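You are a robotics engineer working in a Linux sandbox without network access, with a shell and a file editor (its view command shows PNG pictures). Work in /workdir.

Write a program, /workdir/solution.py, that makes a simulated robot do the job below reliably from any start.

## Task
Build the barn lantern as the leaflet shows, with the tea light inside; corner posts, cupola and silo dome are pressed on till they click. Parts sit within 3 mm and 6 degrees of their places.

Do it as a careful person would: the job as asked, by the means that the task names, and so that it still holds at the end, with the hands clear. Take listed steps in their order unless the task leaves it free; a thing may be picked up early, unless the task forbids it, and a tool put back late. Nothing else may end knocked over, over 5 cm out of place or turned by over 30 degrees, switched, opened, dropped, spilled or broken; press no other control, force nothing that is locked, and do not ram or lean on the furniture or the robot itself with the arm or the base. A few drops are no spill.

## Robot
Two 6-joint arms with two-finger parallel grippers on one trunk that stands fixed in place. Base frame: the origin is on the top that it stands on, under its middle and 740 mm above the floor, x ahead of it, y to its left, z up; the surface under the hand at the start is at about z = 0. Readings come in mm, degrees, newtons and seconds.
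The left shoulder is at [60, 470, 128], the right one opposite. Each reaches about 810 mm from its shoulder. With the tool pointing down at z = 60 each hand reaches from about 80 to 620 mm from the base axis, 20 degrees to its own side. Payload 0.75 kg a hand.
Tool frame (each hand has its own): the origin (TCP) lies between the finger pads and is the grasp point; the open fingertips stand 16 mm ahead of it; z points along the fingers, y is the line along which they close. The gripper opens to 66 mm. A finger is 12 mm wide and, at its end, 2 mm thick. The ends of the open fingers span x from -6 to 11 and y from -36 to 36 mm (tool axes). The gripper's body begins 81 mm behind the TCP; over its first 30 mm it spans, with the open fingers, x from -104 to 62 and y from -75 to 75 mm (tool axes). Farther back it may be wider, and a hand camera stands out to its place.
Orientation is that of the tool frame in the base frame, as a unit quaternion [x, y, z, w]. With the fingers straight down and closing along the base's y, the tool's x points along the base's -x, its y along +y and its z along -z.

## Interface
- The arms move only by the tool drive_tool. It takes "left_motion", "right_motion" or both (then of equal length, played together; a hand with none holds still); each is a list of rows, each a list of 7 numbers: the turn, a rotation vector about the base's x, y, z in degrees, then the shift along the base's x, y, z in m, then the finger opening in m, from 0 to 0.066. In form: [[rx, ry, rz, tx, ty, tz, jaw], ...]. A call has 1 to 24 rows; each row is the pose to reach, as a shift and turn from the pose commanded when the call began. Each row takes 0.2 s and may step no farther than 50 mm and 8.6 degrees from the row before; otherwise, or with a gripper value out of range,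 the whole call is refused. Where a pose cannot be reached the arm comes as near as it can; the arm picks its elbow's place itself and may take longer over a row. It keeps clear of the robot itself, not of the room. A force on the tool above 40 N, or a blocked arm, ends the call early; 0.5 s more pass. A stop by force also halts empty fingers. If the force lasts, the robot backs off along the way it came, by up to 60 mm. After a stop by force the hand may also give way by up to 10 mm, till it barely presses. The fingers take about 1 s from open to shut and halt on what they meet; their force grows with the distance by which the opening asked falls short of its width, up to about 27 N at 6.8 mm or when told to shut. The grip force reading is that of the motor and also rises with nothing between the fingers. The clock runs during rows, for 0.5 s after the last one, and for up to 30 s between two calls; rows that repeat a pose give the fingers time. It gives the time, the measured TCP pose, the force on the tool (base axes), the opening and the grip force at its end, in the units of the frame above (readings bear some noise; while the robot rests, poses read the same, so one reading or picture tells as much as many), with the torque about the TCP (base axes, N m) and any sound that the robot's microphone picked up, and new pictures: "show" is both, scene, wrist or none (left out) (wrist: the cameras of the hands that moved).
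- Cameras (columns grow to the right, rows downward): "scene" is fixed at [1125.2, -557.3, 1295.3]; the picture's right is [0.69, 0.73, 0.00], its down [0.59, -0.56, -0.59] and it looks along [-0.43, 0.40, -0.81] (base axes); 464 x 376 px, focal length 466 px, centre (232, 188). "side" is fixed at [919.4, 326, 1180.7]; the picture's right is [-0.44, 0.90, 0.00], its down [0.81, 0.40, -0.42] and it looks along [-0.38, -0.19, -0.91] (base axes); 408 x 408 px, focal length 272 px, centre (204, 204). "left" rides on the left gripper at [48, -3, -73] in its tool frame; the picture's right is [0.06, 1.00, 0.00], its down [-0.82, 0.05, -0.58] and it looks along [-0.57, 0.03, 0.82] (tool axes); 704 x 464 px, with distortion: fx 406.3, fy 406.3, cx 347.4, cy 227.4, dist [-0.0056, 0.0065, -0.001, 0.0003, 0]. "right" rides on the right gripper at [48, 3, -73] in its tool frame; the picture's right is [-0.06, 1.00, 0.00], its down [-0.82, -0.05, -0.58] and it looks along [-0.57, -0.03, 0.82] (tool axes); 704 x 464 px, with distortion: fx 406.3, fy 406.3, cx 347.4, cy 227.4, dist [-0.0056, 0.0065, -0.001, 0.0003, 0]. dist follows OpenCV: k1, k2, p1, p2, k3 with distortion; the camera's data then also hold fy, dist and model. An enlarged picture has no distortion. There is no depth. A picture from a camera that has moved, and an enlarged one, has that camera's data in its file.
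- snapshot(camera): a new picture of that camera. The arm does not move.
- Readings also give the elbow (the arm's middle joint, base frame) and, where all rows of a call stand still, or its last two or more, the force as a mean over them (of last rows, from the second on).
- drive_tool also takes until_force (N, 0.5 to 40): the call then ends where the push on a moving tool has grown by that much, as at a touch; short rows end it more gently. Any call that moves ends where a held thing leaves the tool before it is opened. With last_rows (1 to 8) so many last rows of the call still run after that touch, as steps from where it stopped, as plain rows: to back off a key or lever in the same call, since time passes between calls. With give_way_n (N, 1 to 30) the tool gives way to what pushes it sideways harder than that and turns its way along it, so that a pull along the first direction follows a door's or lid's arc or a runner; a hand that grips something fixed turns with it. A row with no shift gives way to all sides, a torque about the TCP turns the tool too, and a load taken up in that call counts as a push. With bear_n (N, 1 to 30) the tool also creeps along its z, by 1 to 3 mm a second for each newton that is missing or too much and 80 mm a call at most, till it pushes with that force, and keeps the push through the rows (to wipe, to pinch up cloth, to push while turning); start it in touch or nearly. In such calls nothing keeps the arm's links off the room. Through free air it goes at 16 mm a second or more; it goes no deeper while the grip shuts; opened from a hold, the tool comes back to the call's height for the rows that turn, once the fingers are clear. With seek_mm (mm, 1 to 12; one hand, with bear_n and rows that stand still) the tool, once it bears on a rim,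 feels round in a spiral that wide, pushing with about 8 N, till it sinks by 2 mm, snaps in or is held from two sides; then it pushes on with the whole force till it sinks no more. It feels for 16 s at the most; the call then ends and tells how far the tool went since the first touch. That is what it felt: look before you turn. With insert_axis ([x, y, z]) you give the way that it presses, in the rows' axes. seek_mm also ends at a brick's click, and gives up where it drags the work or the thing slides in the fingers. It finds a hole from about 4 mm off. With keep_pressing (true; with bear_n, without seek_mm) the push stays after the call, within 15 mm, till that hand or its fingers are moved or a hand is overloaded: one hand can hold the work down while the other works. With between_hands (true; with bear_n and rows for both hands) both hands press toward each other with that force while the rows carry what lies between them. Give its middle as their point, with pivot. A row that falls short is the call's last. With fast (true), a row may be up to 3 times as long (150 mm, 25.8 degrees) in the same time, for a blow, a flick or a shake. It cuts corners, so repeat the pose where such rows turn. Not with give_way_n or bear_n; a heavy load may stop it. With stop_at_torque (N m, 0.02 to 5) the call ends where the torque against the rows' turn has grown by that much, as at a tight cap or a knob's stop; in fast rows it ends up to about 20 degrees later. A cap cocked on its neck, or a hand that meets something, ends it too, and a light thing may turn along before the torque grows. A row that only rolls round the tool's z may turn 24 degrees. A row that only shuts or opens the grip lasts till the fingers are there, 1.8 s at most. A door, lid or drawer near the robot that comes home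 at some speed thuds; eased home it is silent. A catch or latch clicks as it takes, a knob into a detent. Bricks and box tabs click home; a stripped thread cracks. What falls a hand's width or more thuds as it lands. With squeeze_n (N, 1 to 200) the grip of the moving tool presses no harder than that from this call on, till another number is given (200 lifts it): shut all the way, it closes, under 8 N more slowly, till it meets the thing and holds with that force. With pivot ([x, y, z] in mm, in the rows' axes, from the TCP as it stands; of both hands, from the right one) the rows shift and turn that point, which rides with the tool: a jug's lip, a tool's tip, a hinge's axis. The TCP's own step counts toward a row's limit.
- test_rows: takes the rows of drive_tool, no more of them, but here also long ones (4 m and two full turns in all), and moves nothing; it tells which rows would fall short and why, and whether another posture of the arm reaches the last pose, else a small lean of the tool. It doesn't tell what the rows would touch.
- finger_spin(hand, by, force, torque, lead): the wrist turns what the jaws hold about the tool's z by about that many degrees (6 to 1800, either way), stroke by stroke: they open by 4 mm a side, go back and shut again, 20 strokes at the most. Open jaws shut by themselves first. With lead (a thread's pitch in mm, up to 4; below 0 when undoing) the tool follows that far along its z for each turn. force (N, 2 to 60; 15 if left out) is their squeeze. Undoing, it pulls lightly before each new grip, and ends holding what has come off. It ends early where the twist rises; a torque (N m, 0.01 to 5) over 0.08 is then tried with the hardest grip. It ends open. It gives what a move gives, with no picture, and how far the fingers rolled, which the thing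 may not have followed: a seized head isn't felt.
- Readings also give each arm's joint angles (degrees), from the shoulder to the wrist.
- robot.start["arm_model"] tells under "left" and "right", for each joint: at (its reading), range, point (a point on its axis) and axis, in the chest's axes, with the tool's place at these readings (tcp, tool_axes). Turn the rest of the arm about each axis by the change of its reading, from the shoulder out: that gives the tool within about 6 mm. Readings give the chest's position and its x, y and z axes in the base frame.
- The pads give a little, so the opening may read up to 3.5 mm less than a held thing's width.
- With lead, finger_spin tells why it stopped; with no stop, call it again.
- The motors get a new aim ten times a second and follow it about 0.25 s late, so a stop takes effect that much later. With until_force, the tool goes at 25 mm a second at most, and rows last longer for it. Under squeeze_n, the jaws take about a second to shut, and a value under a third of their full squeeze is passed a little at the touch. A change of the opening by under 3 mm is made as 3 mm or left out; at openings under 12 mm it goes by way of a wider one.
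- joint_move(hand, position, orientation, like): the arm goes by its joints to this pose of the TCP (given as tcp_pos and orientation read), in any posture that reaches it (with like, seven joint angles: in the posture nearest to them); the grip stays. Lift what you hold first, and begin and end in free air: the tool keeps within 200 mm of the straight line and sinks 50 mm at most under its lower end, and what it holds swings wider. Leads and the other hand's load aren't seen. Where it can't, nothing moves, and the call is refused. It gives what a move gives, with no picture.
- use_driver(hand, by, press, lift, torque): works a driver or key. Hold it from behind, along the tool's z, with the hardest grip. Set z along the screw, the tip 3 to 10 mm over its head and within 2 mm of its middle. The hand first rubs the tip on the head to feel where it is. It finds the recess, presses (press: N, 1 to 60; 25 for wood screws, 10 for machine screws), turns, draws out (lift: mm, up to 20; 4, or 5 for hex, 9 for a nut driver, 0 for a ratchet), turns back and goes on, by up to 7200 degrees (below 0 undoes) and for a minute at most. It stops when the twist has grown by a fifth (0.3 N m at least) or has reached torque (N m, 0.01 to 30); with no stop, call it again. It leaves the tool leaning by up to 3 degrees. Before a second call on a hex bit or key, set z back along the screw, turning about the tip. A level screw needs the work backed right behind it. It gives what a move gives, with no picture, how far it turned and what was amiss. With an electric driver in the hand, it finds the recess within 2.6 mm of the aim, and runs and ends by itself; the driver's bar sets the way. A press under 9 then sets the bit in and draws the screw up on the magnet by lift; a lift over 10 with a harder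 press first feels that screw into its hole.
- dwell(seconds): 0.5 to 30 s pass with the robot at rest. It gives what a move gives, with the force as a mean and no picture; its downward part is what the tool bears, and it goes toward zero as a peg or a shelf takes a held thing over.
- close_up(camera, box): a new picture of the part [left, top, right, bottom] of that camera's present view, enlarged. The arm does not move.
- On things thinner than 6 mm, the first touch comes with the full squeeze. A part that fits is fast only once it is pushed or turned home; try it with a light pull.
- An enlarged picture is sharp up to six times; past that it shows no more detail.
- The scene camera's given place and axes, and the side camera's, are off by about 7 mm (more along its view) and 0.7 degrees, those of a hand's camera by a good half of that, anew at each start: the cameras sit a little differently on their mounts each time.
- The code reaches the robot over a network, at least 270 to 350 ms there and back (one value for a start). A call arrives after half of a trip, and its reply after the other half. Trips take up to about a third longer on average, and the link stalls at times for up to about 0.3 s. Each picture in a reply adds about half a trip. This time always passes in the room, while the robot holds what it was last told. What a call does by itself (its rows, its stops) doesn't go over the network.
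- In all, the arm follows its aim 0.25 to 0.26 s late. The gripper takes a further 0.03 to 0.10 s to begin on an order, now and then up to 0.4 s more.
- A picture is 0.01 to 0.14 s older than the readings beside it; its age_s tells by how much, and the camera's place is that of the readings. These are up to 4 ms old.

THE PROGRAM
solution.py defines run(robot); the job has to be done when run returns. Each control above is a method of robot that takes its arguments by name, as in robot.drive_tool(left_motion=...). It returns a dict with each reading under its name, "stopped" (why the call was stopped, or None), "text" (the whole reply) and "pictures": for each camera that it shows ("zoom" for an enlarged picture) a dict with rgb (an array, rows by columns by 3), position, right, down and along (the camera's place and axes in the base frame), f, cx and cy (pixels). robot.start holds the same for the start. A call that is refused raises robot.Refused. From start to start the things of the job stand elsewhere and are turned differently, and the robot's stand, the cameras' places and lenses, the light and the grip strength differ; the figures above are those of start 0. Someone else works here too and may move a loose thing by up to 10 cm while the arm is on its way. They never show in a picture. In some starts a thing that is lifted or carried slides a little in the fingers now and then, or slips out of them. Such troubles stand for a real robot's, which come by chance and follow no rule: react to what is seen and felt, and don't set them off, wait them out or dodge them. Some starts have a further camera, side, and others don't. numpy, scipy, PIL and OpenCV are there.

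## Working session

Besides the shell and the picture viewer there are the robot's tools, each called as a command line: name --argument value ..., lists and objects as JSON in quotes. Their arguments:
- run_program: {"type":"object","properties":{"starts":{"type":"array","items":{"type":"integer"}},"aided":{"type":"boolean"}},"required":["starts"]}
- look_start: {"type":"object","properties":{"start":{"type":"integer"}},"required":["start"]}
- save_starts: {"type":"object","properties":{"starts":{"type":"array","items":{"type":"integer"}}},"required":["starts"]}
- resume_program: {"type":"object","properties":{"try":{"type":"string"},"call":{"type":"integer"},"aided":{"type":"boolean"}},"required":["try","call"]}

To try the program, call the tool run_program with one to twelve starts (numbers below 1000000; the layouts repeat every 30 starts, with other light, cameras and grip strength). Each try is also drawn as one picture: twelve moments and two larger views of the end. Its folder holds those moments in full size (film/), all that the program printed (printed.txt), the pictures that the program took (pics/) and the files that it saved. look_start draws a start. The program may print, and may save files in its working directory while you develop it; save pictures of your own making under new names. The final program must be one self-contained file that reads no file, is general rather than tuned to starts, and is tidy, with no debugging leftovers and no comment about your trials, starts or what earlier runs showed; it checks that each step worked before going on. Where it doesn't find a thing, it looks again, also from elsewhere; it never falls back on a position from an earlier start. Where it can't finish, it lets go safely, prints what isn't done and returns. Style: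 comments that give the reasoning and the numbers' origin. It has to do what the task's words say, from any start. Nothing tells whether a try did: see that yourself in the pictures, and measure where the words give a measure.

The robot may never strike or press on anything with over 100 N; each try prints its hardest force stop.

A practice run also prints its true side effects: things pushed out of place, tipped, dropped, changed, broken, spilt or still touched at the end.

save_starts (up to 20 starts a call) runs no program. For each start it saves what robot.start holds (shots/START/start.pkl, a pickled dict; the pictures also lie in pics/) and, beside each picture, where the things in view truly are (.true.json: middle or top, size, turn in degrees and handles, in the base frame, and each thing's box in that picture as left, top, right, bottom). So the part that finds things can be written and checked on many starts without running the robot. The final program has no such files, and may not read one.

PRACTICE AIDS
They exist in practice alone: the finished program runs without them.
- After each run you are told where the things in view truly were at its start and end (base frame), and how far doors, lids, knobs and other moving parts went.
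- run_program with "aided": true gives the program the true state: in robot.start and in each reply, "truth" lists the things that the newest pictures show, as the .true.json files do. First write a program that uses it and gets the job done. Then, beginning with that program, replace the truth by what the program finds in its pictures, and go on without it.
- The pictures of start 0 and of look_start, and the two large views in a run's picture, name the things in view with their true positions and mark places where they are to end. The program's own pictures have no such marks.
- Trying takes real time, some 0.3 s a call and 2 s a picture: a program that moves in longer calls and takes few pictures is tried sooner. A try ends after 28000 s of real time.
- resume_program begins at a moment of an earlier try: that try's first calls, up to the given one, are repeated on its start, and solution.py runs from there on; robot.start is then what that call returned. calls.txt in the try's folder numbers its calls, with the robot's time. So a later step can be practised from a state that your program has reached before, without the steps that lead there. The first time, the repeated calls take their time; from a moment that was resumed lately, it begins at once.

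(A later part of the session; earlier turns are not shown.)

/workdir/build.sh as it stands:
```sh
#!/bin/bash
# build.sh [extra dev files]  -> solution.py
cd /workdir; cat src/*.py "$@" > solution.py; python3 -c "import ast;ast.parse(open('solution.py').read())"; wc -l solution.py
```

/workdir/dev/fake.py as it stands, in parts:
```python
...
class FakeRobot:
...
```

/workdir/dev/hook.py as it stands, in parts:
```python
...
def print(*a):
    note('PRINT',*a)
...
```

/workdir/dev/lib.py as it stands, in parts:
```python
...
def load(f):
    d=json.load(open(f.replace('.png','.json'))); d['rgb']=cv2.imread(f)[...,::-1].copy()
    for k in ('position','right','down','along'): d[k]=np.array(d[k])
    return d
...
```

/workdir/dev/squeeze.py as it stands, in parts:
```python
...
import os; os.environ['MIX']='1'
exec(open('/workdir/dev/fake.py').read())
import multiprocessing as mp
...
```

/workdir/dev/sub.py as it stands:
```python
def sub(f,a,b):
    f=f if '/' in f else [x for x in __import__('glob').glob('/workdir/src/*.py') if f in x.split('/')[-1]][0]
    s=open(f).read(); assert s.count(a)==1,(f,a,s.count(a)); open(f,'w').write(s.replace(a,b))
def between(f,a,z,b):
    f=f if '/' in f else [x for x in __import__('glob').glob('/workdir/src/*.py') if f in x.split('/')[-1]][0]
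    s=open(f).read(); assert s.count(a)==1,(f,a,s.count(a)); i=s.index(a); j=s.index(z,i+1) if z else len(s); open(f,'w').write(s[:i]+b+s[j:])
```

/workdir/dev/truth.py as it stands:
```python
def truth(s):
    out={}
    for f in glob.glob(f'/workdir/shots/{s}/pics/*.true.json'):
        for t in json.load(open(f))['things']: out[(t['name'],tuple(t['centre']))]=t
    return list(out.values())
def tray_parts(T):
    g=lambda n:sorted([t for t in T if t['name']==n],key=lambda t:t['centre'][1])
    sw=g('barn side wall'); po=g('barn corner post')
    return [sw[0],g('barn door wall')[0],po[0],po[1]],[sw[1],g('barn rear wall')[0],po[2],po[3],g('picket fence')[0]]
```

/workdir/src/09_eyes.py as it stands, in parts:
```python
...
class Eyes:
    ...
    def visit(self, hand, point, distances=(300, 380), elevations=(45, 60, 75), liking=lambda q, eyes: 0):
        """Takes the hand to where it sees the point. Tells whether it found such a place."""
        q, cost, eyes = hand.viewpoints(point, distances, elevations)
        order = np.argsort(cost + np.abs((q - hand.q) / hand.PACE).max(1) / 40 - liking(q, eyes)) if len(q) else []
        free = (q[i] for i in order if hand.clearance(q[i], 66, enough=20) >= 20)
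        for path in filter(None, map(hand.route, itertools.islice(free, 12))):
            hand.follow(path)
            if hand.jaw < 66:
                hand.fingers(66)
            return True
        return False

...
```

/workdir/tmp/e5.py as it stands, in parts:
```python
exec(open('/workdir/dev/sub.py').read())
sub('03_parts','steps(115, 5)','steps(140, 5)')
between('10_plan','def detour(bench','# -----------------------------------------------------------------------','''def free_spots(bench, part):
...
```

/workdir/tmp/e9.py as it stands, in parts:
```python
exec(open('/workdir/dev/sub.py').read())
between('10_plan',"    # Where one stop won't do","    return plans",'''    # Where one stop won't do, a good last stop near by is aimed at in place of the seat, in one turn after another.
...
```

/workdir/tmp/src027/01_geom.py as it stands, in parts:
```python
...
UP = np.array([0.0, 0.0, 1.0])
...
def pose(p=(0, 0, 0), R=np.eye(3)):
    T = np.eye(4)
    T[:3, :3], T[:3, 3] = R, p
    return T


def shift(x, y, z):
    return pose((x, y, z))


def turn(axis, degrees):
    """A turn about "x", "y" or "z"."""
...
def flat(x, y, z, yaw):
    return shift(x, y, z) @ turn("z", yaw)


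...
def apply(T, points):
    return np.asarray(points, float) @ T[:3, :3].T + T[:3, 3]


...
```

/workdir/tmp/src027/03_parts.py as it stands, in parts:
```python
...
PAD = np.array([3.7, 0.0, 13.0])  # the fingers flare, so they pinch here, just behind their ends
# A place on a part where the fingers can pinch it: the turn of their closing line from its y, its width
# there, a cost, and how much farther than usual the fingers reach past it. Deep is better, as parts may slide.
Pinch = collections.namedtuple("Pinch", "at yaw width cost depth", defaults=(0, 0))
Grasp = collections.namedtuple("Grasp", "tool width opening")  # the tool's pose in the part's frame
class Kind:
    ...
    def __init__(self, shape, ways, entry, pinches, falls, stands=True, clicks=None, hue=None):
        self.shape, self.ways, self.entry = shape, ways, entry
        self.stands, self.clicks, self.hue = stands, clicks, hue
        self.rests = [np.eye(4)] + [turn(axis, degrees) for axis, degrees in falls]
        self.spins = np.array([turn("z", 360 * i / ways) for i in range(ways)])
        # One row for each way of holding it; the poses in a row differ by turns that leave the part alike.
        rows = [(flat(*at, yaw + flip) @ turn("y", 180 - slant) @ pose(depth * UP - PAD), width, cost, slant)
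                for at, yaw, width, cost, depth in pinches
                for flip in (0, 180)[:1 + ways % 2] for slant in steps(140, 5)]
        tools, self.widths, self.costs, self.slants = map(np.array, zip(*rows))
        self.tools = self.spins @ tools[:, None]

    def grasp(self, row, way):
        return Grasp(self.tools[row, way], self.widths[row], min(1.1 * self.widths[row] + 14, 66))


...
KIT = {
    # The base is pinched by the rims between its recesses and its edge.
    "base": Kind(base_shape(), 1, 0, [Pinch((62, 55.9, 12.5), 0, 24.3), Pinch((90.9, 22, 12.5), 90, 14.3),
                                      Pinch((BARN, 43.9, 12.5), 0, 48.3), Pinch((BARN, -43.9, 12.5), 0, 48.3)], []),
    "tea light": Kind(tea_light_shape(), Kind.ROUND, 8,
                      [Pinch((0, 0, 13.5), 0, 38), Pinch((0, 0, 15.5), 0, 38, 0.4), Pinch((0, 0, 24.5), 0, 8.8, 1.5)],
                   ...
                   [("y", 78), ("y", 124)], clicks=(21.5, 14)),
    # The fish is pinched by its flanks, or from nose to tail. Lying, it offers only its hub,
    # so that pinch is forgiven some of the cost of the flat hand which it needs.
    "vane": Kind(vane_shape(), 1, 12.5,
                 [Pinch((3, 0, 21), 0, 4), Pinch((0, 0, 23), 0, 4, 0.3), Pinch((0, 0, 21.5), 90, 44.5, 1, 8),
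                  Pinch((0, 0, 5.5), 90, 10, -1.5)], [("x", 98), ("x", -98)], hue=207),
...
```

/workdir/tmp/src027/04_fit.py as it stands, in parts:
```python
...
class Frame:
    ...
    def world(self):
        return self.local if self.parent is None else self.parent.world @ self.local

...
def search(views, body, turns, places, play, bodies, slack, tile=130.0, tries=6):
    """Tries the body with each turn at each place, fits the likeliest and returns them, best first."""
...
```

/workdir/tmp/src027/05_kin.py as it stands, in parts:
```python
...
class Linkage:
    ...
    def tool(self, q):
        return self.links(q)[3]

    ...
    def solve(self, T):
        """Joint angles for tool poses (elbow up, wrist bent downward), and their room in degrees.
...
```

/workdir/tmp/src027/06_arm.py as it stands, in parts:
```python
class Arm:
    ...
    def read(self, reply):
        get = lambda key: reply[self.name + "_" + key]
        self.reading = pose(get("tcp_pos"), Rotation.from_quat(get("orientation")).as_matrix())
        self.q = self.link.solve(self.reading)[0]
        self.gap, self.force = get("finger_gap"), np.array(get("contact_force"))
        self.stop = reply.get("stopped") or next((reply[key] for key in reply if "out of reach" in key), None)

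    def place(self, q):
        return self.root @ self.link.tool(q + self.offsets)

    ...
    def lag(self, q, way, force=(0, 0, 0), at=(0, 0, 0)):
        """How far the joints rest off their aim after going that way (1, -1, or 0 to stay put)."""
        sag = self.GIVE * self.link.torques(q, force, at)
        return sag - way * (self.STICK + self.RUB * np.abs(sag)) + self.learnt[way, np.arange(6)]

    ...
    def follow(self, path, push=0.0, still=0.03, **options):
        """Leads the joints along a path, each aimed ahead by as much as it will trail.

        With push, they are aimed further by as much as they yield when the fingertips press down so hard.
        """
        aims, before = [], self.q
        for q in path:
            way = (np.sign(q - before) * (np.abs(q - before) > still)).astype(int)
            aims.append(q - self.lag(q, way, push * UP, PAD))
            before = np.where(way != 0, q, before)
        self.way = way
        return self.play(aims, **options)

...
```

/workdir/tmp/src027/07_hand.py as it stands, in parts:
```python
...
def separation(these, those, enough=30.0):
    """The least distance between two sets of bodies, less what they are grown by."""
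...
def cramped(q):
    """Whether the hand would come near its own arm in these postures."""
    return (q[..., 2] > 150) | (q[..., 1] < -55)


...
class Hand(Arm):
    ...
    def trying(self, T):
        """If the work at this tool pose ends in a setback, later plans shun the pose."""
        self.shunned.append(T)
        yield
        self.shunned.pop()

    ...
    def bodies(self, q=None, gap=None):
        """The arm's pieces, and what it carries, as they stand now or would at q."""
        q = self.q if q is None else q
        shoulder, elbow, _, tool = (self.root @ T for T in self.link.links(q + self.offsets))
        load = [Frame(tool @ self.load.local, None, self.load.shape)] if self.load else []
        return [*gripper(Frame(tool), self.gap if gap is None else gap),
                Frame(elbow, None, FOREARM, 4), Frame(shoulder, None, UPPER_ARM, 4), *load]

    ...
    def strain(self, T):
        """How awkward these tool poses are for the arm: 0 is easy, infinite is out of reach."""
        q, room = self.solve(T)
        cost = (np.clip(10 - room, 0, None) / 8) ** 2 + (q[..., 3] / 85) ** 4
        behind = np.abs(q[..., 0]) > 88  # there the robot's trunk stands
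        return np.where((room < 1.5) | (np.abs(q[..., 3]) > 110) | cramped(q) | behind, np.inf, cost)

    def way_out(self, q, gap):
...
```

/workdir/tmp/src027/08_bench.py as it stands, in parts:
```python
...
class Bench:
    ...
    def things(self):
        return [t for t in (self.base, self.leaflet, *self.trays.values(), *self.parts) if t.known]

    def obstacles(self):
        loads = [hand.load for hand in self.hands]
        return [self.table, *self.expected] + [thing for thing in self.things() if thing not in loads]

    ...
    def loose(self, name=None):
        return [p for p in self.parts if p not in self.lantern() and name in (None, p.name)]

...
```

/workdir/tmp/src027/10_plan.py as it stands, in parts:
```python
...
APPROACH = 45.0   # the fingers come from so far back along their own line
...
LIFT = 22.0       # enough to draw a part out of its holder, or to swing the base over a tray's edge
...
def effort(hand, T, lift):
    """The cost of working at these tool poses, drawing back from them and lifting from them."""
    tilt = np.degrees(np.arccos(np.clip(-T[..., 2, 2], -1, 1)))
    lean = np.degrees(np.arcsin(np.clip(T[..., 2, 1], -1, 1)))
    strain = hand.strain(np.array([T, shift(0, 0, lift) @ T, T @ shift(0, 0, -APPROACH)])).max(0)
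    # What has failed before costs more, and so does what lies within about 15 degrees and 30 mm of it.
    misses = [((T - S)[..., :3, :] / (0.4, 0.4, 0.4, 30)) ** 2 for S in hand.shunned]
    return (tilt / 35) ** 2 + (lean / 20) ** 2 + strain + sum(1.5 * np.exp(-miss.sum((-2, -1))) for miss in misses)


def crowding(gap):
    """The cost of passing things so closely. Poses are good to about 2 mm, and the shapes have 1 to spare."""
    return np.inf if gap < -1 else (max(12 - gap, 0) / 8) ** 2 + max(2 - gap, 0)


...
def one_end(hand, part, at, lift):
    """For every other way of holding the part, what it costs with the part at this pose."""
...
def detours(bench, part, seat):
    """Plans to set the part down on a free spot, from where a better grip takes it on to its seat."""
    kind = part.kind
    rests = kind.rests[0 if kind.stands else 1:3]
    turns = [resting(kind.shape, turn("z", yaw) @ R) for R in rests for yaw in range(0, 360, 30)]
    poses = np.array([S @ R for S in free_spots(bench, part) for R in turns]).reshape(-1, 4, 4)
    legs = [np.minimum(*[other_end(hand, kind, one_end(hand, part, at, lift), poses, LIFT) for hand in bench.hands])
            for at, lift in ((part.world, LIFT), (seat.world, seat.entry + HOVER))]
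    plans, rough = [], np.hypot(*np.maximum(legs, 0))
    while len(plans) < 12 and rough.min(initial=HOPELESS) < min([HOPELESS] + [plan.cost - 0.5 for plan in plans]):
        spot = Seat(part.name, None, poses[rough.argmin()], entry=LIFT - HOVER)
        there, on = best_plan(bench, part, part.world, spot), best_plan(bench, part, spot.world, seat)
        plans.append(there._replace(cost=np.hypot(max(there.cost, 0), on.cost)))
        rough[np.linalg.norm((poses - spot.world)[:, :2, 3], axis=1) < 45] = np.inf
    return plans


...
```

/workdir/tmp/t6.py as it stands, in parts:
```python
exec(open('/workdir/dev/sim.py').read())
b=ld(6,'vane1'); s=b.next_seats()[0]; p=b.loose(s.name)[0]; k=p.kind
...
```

```bash
cd /workdir && ./build.sh dev/hook.py; cp runs/028_start0/probe.pkl data/probe.pkl; cat > tmp/pr.py <<'E'
exec(open('/workdir/dev/fake.py').read())
import re,collections
np.set_printoptions(precision=0,suppress=True,linewidth=200)
b=Bench(FakeRobot(0)); out=pickle.load(open('data/probe.pkl','rb'))
C=collections.Counter(re.sub(r'[-\d.]+','#',t.split('\n')[0])[:150] for _,_,t in out)
for t,n in C.most_common(6): print(n,t)
print([t for _,_,t in out if 'body' in t][0][:700])
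for n,qs,t in out:
    rows=[int(x) for x in re.findall(r'row (\d+)',t)]
    if rows and 'body' in t:
        h=[h for h in b.hands if h.name==n][0]; q=qs[min(rows)-1]; bs=h.bodies(q,66)
        P=np.vstack([apply(x.world,x.shape.cloud) for x in bs[:3]]); d=np.hypot(*(P[:,:2]-h.link.shoulder[:2]).T); k=d.argmin()
        T=h.link.tool(q)
        print(n,min(rows),q,'tcp r %.0f z %.0f'%(np.hypot(*(T[:2,3]-h.link.shoulder[:2])),T[2,3]),'min r %.0f z %.0f'%(d[k],P[k,2]),'up %.0f'%separation(bs[:3],[bs[4]],200),T[:3,3])
E
OMP_NUM_THREADS=1 python3 tmp/pr.py
```

```text
2436 solution.py
425 every row is in reach
9 left hand would fall short: row # (row #: joint # at its end (# is at the shoulder); short by # mm and # degrees; another posture of the arm reaches t
8 right hand would fall short: row # (row #: joint # at its end (# is at the shoulder); short by # mm and # degrees; another posture of the arm reaches 
5 left hand would fall short: row #, # (row #: joint # at its end (# is at the shoulder); short by # mm and # degrees; another posture of the arm reache
5 left hand would fall short: row #, #, #, # (row #: joint # at its end (# is at the shoulder); short by # mm and # degrees; another posture of the arm 
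4 right hand would fall short: row # (row #: the arm is stretched; short by # mm and # degrees; another posture of the arm reaches the last pose)
right hand would fall short: row 23, 24 (row 23: the arm would meet the robot's body; short by 12.0 mm and 4.0 degrees; no clear posture reaches the last pose from here)
right 23 [-29. -10. 142.  -5. 111. 150.] tcp r 56 z 145 min r 33 z 152 up 25 [  99. -509.  145.]
right 24 [-57. -28. 139.  -0. 112. 113.] tcp r 55 z 167 min r 24 z 176 up 25 [  89. -517.  167.]
left 23 [ 59.  10. 140.  -7. 119. -82.] tcp r 68 z 149 min r 49 z 181 up 15 [111. 514. 149.]
right 20 [  80.   18.   98.   59.   90. -100.] tcp r 412 z 170 min r 322 z 207 up 200 [-45. -72. 170.]
right 23 [ -27.  -21.  144.   14.   86. -131.] tcp r 118 z 95 min r 72 z 181 up 38 [ 177. -475.   95.]
left 23 [  45.  -30.  147.   27.  105. -126.] tcp r 100 z 152 min r 33 z 221 up 23 [ 29. 566. 152.]
left 21 [ 81.  -4. 141.  -5.  92. -90.] tcp r 97 z 81 min r 64 z 95 up 61 [ 92. 561.  81.]
right 24 [ 46.   0. 141.  19. 124. -22.] tcp r 80 z 184 min r 44 z 172 up 14 [  60. -390.  184.]
left 22 [-42. -12. 141.  10. 111. -65.] tcp r 66 z 148 min r 49 z 171 up 18 [124. 458. 148.]
right 22 [ 79. -47. 143. -10. 117.  13.] tcp r 33 z 179 min r 0 z 161 up 23 [  93. -466.  179.]
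```

```bash
cd /workdir && cat >> tmp/pr.py <<'E'
print(b.hands[0].link.limits.T)
k=0
for n,qs,t in out:
    rows=[int(x) for x in re.findall(r'row (\d+)',t)]
    if rows and 'body' not in t:
        k+=1
        if k%2: print(min(rows),qs[min(rows)-1],re.search(r'\(row \d+: (.{18})',t).group(1),re.search(r'short by ([^;]*)',t).group(1))
print(sum('REFUSED' in t for _,_,t in out))
E
OMP_NUM_THREADS=1 python3 tmp/pr.py | tail -n +18
```

```text
[[-175. -104.    2. -175. -105. -175.]
 [ 175.   70.  178.  175.  126.  175.]]
23 [ 83.  51.  37. -88.  61. -75.] the arm is stretch 22.0 mm and 344.0 degrees
23 [ -3. -37. 110.  95.  32. 130.] the arm is stretch 18.0 mm and 260.0 degrees
20 [  70.  -21.  135.    6.   95. -113.] joint 6 at its end 6.0 mm and 88.0 degrees
23 [  65.   -2.   99.   90.  109. -107.] joint 5 at its end 8.0 mm and 180.0 degrees
21 [-31. -27.  99. -44. 121. 138.] joint 5 at its end 10.0 mm and 143.0 degrees
19 [-47.  19. 121.  81.  99. 102.] joint 6 at its end 8.0 mm and 85.0 degrees
23 [-11.   8. 113.  56. 106. 164.] joint 6 at its end 2.0 mm and 26.0 degrees
24 [ 83.  11. 106. -93.  61. -47.] joint 5 at its end 12.0 mm and 241.0 degrees
22 [-75. -12. 121.  57. 105. 106.] joint 6 at its end 4.0 mm and 72.0 degrees
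21 [-13.  -7. 102.  54.  42. 143.] joint 5 at its end 18.0 mm and 223.0 degrees
19 [-24. -14. 109.  70.  37. 122.] joint 5 at its end 25.0 mm and 231.0 degrees
21 [-48. -40. 126.  44.  30. 111.] joint 6 at its end 3.0 mm and 19.0 degrees
15 [ 74.   6.  99. -60.  57. -82.] joint 6 at its end 4.0 mm and 63.0 degrees
20 [  44.  -45.  110.  -88.   37. -106.] joint 5 at its end 15.0 mm and 256.0 degrees
23 [-39. -43. 128. -59.  68. 153.] joint 6 at its end 3.0 mm and 30.0 degrees
21 [  44.   11.  102.   27.   87. -143.] joint 6 at its end 2.0 mm and 48.0 degrees
22 [-12. -39.  98. -87.  68. 161.] joint 5 at its end 21.0 mm and 246.0 degrees
21 [-38. -44. 105.  30.  60. 145.] joint 5 at its end 13.0 mm and 232.0 degrees
21 [-53. -45. 107. -38.  91. 124.] joint 6 at its end 7.0 mm and 60.0 degrees
22 [-35. -49. 107. -99.  80. 119.] joint 5 at its end 26.0 mm and 245.0 degrees
24 [  10.  -24.  149.  -79.   80. -140.] joint 6 at its end 2.0 mm and 37.0 degrees
20 [  66.    8.  108.   18.   44. -130.] joint 6 at its end 3.0 mm and 49.0 degrees
23 [  30.   -1.  106.   64.  112. -146.] joint 5 at its end 4.0 mm and 127.0 degrees
19 [-29.  -4. 120.  82.  38.  99.] joint 6 at its end 5.0 mm and 39.0 degrees
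19 [ 79. -16. 110.  55. 108. -97.] joint 5, 6 at its  6.0 mm and 103.0 degrees
23 [-43.  17. 101.  26.  78. 132.] joint 6 at its end 4.0 mm and 55.0 degrees
20 [ 64.  29. 103. -81.  78. -83.] joint 6 at its end 4.0 mm and 88.0 degrees
17 [  72.  -15.  102.   34.  114. -107.] joint 6 at its end 6.0 mm and 86.0 degrees
24 [ -1.  13. 105.  90.  29. 113.] the arm is stretch 20.0 mm and 231.0 degrees
24 [-39.  24. 119.  65. 107. 122.] joint 6 at its end 3.0 mm and 75.0 degrees
23 [-59.  17.  96.  53. 104. 118.] joint 6 at its end 6.0 mm and 74.0 degrees
21 [  21.    9.  134.  -40.   89. -141.] joint 6 at its end 4.0 mm and 54.0 degrees
21 [  34.  -12.   95.  -95.   50. -110.] the arm is stretch 13.0 mm and 284.0 degrees
0
```

```bash
cd /workdir && python3 - <<'E'
import glob,re,numpy as np
R=[]
for f in sorted(glob.glob('runs/02[2-7]_*/notes.txt')):
    L=open(f).read().split('\n')
    for i,l in enumerate(L):
        if 'CARRY' in l:
            g=[x for x in L[i+1:i+6] if 'gauge' in x and 'seat' in x]
            if not g: continue
            to=[float(x) for x in re.search(r'to \[([^]]*)\]',l).group(1).split()]
            v=re.search(r' v(\d)',g[0]).group(1)
            if 'DETOUR' in l or v!='6': R.append((round(np.hypot(to[0]-60,abs(to[1])+470)),v,l.split()[3],to[:2],'D'*('DETOUR' in l)))
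print(len(R)); print([r for r in sorted(R) if r[1]!='6' or r[0]>840])
E
```

```text
51
[(629, '4', 'rear', [370.0, -77.0], ''), (837, '3', 'cupola', [230.0, 350.0], 'D'), (837, '3', 'vane', [230.0, 350.0], 'D'), (843, '6', 'vane', [255.0, 350.0], 'D'), (843, '6', 'vane', [255.0, 350.0], 'D'), (849, '6', 'cupola', [280.0, 350.0], 'D'), (849, '6', 'cupola', [280.0, 350.0], 'D'), (857, '6', 'vane', [380.0, -325.0], 'D'), (862, '6', 'tea', [230.0, -375.0], 'D'), (871, '6', 'tea', [355.0, -350.0], 'D'), (873, '6', 'vane', [280.0, 375.0], 'D'), (882, '3', 'vane', [205.0, 400.0], 'D'), (888, '6', 'dome', [455.0, 325.0], 'D'), (907, '3', 'vane', [205.0, 425.0], 'D'), (916, '3', 'cupola', [255.0, 425.0], 'D'), (916, '3', 'cupola', [255.0, 425.0], 'D'), (959, '3', 'cupola', [330.0, 450.0], 'D'), (959, '3', 'vane', [405.0, 425.0], 'D'), (966, '3', 'cupola', [355.0, 450.0], 'D'), (966, '3', 'cupola', [355.0, 450.0], 'D'), (970, '3', 'vane', [280.0, -475.0], 'D'), (1071, '3', 'cupola', [455.0, 525.0], 'D'), (1071, '3', 'cupola', [455.0, 525.0], 'D'), (1071, '3', 'cupola', [455.0, 525.0], 'D')]
```

```bash
cd /workdir && python3 - <<'E'
exec(open('dev/sub.py').read())
sub('07_hand','''        behind = np.abs(q[..., 0]) > 88  # there the robot's trunk stands
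        return np.where((room < 1.5) | (np.abs(q[..., 3]) > 110) | cramped(q) | behind, np.inf, cost)
''','''        for S in self.shunned:  # what has failed before costs more, as does all within about 15 degrees and 30 mm
            cost = cost + 1.5 * np.exp(-(((T - S)[..., :3, :] / (0.4, 0.4, 0.4, 30)) ** 2).sum((-2, -1)))
        # The robot keeps the hand off its trunk, behind the shoulders, and off the arm's own foot.
        barred = (np.abs(q[..., 0]) > 88) | (np.linalg.norm(T[..., :3, 3] - self.link.shoulder + 60 * UP, axis=-1) < 165)
        return np.where((room < 1.5) | (np.abs(q[..., 3]) > 110) | cramped(q) | barred, np.inf, cost)
''')
between('10_plan','''    strain = hand.strain(np.array([T, shift''','''

def crowding(gap)''','''    strain = hand.strain(np.array([T, shift(0, 0, lift) @ T, T @ shift(0, 0, -APPROACH)])).max(0)
    return (tilt / 35) ** 2 + (lean / 20) ** 2 + strain
''')
sub('09_eyes','''            hand.follow(path)
            if hand.jaw''','''            with hand.trying(hand.place(path[-1])):
                hand.follow(path)
            if hand.jaw''')
sub('06_arm',"aims.append(q - self.lag(q, way, push * UP, PAD))","aims.append(np.clip(q - self.lag(q, way, push * UP, PAD), *(self.link.limits + (1, -1)).T))")
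sub('03_parts','''there, a cost, and how much farther than usual the fingers reach past it. Deep is better, as parts may slide.
Pinch = collections.namedtuple("Pinch", "at yaw width cost depth", defaults=(0, 0))''','''there, a cost, how much farther than usual the fingers reach past it, and their lean toward its x.
# Deep is better, as parts may slide.
Pinch = collections.namedtuple("Pinch", "at yaw width cost depth lean", defaults=(0, 0, 0))''')
sub('03_parts','''        rows = [(flat(*at, yaw + flip) @ turn("y", 180 - slant) @ pose(depth * UP - PAD), width, cost, slant)
                for at, yaw, width, cost, depth in pinches''','''        rows = [(pose(at) @ turn("y", lean) @ turn("z", yaw + flip) @ turn("y", 180 - slant) @ pose(depth * UP - PAD),
                 width, cost, slant) for at, yaw, width, cost, depth, lean in pinches''')
sub('03_parts','''    # The fish is pinched by its flanks, or from nose to tail. Lying, it offers only its hub,
    # so that pinch is forgiven some of the cost of the flat hand which it needs.''','''    # The fish is pinched by its flanks, or from nose to tail with a lean that lays one finger on both tips of the
    # tail. Lying, it offers only its hub, so that pinch is forgiven some of the cost of the flat hand which it needs.''')
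sub('03_parts',"Pinch((0, 0, 21.5), 90, 44.5, 1, 8),","Pinch((0, 0, 21.5), 90, 44.5, 1, 8, 7),")
E
cat dev/sim.py; grep -n "limits" src/*.py; python3 - <<'E'
import pickle
m=pickle.load(open('/workdir/shots/0/start.pkl','rb'))['arm_model']; print(m['left']['range'],m['right']['range'])
E
```

```text
# offline planner: the Builder's own fill_one with moves replaced by teleports
exec(open('/workdir/dev/fake.py').read())
tilt=lambda T:angle_between(T[:3,2],-UP)
def carry(s,p):
    d='%s:%s%.1f/w%.0f/%.0f>%.0f'%(p.part.name[:4],p.hand.name[0],p.cost,p.grasp.width,tilt(p.part.world@p.grasp.tool),tilt(p.seat.world@p.spin@p.grasp.tool))
    p.part.put(p.seat.world)
    if p.seat in s.bench.seats: p.seat.clicked=bool(p.seat.kind.clicks); p.seat.fill(p.part); out.extend([d]*int(p.cost>float(os.environ.get('TH',3))))
    else: out.append('(%s%s%s)'%('EARLY '*(p.part.name!=s.bench.next_seats()[0].name),d,' PERCH%.0f'%yaw_of(p.seat.home@turn('z',180)) if p.seat.parent else ''))
def mb(s):
    b=s.bench; M,s.base_to_move=base_moves(b)
    if M: b.base.local=M[-1][2][-1].copy(); b.base.local[2,3]=0; out.append('[%s %s->%.0f,%.0f,%.0f]'%(b.next_seats()[0].name[:4],''.join(m[0].name[0].upper() if m[2][0,2,3] else m[0].name[0] for m in M),*b.base.local[:2,3],yaw_of(b.base.local)))
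Builder.carry_out=carry; Builder.move_base=mb; Eyes.gauge=Eyes.inspect=lambda *a:True
def ld(n,w):
    b=pickle.load(open(f'/workdir/tmp/sim_{n}_{w}.pkl','rb'))
    for p in b.parts+b.seats+[b.base]: p.kind=KIT[p.name]; p.shape=p.kind.shape
    return b
for n in map(int,sys.argv[1:]):
    B=Builder.__new__(Builder); B.bench=b=fake_bench(n%100,n//100); B.eyes=Eyes.__new__(Eyes); B.eyes.bench=b; B.base_to_move=True; t0=time.time(); out=[]
    for h in b.hands: h.robot=h.camera=None
    while seats:=b.next_seats():
        pickle.dump(b,open(f'/workdir/tmp/sim_{n}_{seats[0].name[:4].strip()}{len(seats)}.pkl','wb'))
        try: B.fill_one(seats)
        except (Setback,ValueError) as e:
            if 0<b.daring and out.count('dare')<3: out.append('dare'); continue
            b.daring=0
            out.append('FAIL %s'%e); p=b.loose(seats[0].name)[0]; p.put(seats[0].world); seats[0].clicked=True; seats[0].fill(p)
    print(n,' '.join(out),'%.0fs %dMB'%(time.time()-t0,__import__('resource').getrusage(0).ru_maxrss//1024),flush=True)
src/05_kin.py:22:        self.limits = np.array(model["range"], float)[self.REAL]
src/05_kin.py:49:        return np.minimum(q - self.limits[:, 0], self.limits[:, 1] - q).min(-1)
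src/06_arm.py:78:            aims.append(np.clip(q - self.lag(q, way, push * UP, PAD), *(self.link.limits + (1, -1)).T))
[[-175.0, 175.0], [-104.0, 70.0], [0.0, 0.0], [2.0, 178.0], [-175.0, 175.0], [-105.0, 126.0], [-175.0, 175.0]] [[-175.0, 175.0], [-104.0, 70.0], [0.0, 0.0], [2.0, 178.0], [-175.0, 175.0], [-105.0, 126.0], [-175.0, 175.0]]
```

```bash
cd /workdir && python3 - <<'E'
exec(open('dev/sub.py').read())
sub('10_plan','''    plans, rough = [], np.hypot(*np.maximum(legs, 0))
''','''    # The vane topples unless it is set down quite upright, so the other hand should be near enough to watch that.
    far = np.maximum(*[np.linalg.norm(poses[:, :3, 3] - hand.link.shoulder, axis=1) for hand in bench.hands])
    risks = np.clip((far - 800) / 80, 0, 1.5) * (part.name == "vane") * (poses[:, 2, 2] > 0.5)
    plans, rough = [], np.hypot(*np.maximum(legs, 0)) + risks
''')
sub('10_plan',"cost=np.hypot(max(there.cost, 0), on.cost)))","cost=np.hypot(max(there.cost, 0), on.cost) + risks[rough.argmin()]))")
sub('07_hand','''        barred = (np.abs(q[..., 0]) > 88) | (np.linalg.norm(T[..., :3, 3] - self.link.shoulder + 60 * UP, axis=-1) < 165)
''','''        foot = self.link.shoulder - 60 * UP
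        barred = (np.abs(q[..., 0]) > 88) | (np.linalg.norm(T[..., :3, 3] - foot, axis=-1) < 165)
''')
sub('/workdir/dev/sim.py',"out.count('dare')<3","out.count('dare')<6")
E
export OMP_NUM_THREADS=1; (TH=4 python3 dev/sim.py 0 1 4 5 6 7 9 > tmp/simA.txt 2>&1 &); MIX=1 TH=4 timeout 570 python3 dev/sim.py 106; cat tmp/simA.txt
```

```text
106 [tea  R->350,-41,71] (vane:l1.4/w4/0>0) dare dare dare dare dare dare FAIL no hand can take the dome to its seat 161s 385MB
0 [tea  rR->388,26,79] (cupo:l3.3/w28/2>2) 113s 255MB
```

```bash
cd /workdir && cat > tmp/d106.py <<'E'
import sys; sys.argv=sys.argv[:1]
exec(open('/workdir/dev/sim.py').read())
b=pickle.load(open('/workdir/tmp/sim_106_dome1.pkl','rb'))
for p in b.parts+b.seats+[b.base]: p.kind=KIT[p.name]; p.shape=p.kind.shape
p=b.loose('dome')[0]; print(p.middle,b.daring,[(t.name,round(separation([p],[t],80))) for t in b.things() if t is not p and separation([p],[t],80)<80])
for h in b.hands:
    e=effort(h,p.world@p.kind.tools,LIFT); print(h.name,np.linalg.norm(p.middle-h.link.shoulder),e.min(),p.kind.slants[e.min(1).argmin()])
    for d in 0,3,9:
        b.daring=d; print(d,one_end(h,p,p.world,LIFT).min())
E
OMP_NUM_THREADS=1 python3 tmp/d106.py
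```

```text
[672.43  18.91  11.5 ] 9.0 [('tray', 13)]
right 792.0796184670281 inf -140
0 9.0
3 9.0
9 9.0
left 769.5493985741144 2.8149411289874013 -50
0 9.0
3 9.0
9 9.0
```

```bash
cd /workdir && cat >> tmp/d106.py <<'E'
k=p.kind
for i in np.argsort(e.ravel())[:200:12]:
    row,way=np.unravel_index(i,e.shape); g=k.grasp(row,way); T=p.world@g.tool; q=h.solve(T)[0]
    near=sorted((round(separation([x],[t],15),1),n,getattr(t,'name','table')) for x,n in zip(h.bodies(q,g.opening),'f f palm fore upper'.split()) for t in b.obstacles() if t is not p)[:3]
    print(k.slants[row],round(k.costs[row],1),round(e[row,way],1),*['%s/%s %.1f'%(n,t,d) for d,n,t in near])
E
OMP_NUM_THREADS=1 python3 tmp/d106.py | tail -17; grep -h "locate dome" runs/02[2-7]_*/notes.txt | awk '$1>140' | cut -c1-100 | tail -30; cat tmp/simA.txt
```

```text
-50 0.6 2.8 palm/tray -22.9 palm/table -12.9 f/table 2.2
60 0.6 3.9 palm/tray -6.5 palm/table -4.4 f/table 2.2
-70 0.6 6.6 palm/table -53.0 palm/tray -17.4 palm/fence -6.3
140 0.6 inf fore/table -54.0 palm/table -52.3 palm/tray -16.8
135 0.6 inf fore/table -53.6 palm/table -52.9 fore/tray -22.2
-135 0.0 inf fore/table -53.9 palm/table -52.7 palm/fence -13.6
-140 0.0 inf fore/table -53.9 palm/table -51.5 f/table -30.2
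-140 0.0 inf fore/table -54.0 palm/table -52.9 palm/fence -13.8
-125 0.0 inf fore/table -53.7 palm/table -51.4 f/table -36.9
-125 0.0 inf fore/table -53.7 palm/table -52.9 fore/tray -16.4
-130 0.0 inf fore/table -53.8 palm/table -52.6 f/table -35.6
-120 0.0 inf fore/table -53.8 palm/table -52.8 f/table -42.2
-120 0.0 inf fore/table -53.7 palm/table -52.9 fore/tray -23.4
-110 0.0 inf palm/table -52.4 fore/table -42.7 palm/tray -34.3
-110 0.0 inf palm/table -51.0 fore/table -42.3 palm/tray -32.1
-115 0.0 inf fore/table -52.4 palm/table -51.4 palm/tray -34.4
-105 0.0 inf fore/table -53.6 palm/table -52.8 f/table -31.3
1290 2354.3   locate dome 0.90 [704. 277.  11.] err [ 11.5 -14.1  -1.1] tilt 1/0
1176 2038.6   locate dome 0.89 [641.  23.   6.] err [ -5.4   1.7 -11.8] tilt 176/17
1184 2058.2   locate dome 0.92 [643.  22.  18.] err [-3.2  1.3 -0.1] tilt 15/17
1148 2025.4   locate dome 0.91 [622. 185.   7.] err [ -6.2   5.  -11.2] tilt 171/17
1155 2041.9   locate dome 0.91 [624. 183.  18.] err [-4.2  3.5 -0.5] tilt 16/17
1320 2342.8   locate dome 0.93 [557. 265.  11.] err [-0.1  0.6 -0.5] tilt 167/168
1166 2495.7   locate dome 0.69 [589. 311.  19.] err [ 4.8 -0.6 -1.2] tilt 3/0
 999 1786.9   locate dome 0.99 [618. 209.  18.] err [-2.6  4.5 -0. ] tilt 20/19
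1143 2066.7   locate dome 0.98 [662. 317.  17.] err [ 11.5 -13.4  -0.3] tilt 15/15
0 [tea  rR->388,26,79] (cupo:l3.3/w28/2>2) 113s 255MB
```

```bash
cd /workdir && ps aux | grep sim.py | head -3; sleep 120; cat tmp/simA.txt; grep -h " aim " runs/027_*/notes.txt | python3 -c "
import sys,re,numpy as np,collections
D=collections.defaultdict(list); prev=None
for l in sys.stdin:
    m=re.match(r'\s*(\d+) .*aim (.*?) \[(.*)\] pts (\d+) (\S+)',l); n=m[2]; v=np.array(m[3].split(),float)
    if prev and prev[0]==n and int(m[1])-prev[2]<12: D[n].append((np.linalg.norm(v-prev[1]),float(m[5]),prev[3])); prev=None
    else: prev=(n,v,int(m[1]),float(m[5]))
for n in D:
    a=np.array(D[n]); print(n,len(a),'diff med %.1f max %.1f'%(np.median(a[:,0]),a[:,0].max()),'ag2 min %.2f med %.2f'%(a[:,1].min(),np.median(a[:,1])),'ag1 min %.2f'%a[:,2].min())
"
```

```text
agent    14726  0.0  0.0   4320  2620 ?        S    13:33   0:00 grep sim.py
0 [tea  rR->388,26,79] (cupo:l3.3/w28/2>2) 113s 255MB
1 [tea  l->393,-41,94] (tea :r1.8/w38/19>0) (cupo:l3.1/w28/2>2) (vane:l3.1/w4/0>0) (dome:l3.9/w44/30>35) 152s 255MB
base 15 diff med 0.3 max 0.7 ag2 min 0.90 med 0.99 ag1 min 0.87
tea light 11 diff med 0.2 max 0.4 ag2 min 0.89 med 0.93 ag1 min 0.76
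post 54 diff med 0.2 max 2.4 ag2 min 0.77 med 0.92 ag1 min 0.85
side wall 20 diff med 0.4 max 1.8 ag2 min 0.81 med 0.95 ag1 min 0.90
rear wall 10 diff med 0.2 max 0.5 ag2 min 0.89 med 0.93 ag1 min 0.88
door wall 10 diff med 0.3 max 0.5 ag2 min 0.90 med 0.94 ag1 min 0.91
roof 10 diff med 0.3 max 0.5 ag2 min 0.83 med 0.92 ag1 min 0.82
cupola 16 diff med 0.2 max 0.5 ag2 min 0.81 med 0.90 ag1 min 0.82
vane 18 diff med 0.2 max 1.0 ag2 min 0.78 med 0.88 ag1 min 0.80
silo 9 diff med 0.2 max 0.4 ag2 min 0.91 med 0.95 ag1 min 0.90
dome 13 diff med 0.4 max 1.2 ag2 min 0.66 med 0.93 ag1 min 0.70
fence 9 diff med 0.4 max 0.6 ag2 min 0.90 med 0.95 ag1 min 0.86
```

```bash
cd /workdir && python3 - <<'E'
import glob,re,numpy as np
for f in sorted(glob.glob('runs/027_*/notes.txt')):
    L=open(f).read().split('\n')
    for i,l in enumerate(L[:-1]):
        if ' aim ' in l and ' aim ' in L[i+1]:
            a,b=[np.array(re.search(r'\[(.*)\]',x)[1].split(),float) for x in L[i:i+2]]
            if np.linalg.norm(a-b)>1.3: print(f[5:16],*[x[12:75] for x in L[i:i+4]],sep='\n   ')
E
./build.sh dev/hook.py; rm -rf tmp/src029; cp -r src tmp/src029
```

```text
027_start73
     aim post [-2.2 -0.5  0.3] pts 404 0.89
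     aim post [ 0.2 -0.2  0. ] pts 438 0.93
     picked post gap 13.20 off [-1.1  1.8 -2.1]
     gauge post  ag 0.95 v6 t2 chg [ 0.6  0.2  1.5  0.2  0.1 -0.4]
027_start77
     aim side wall [-0.9 -0.1 -0.1] pts 266 0.96
     aim side wall [-1.2 -1.8 -0.7] pts 248 0.93
     picked side wall gap 2.90 off [1.4 0.1 0.7]
     gauge side wall  ag 0.97 v6 t2 chg [-2.1 -0.5 -1.1  0.5 -0.3 
2443 solution.py
```

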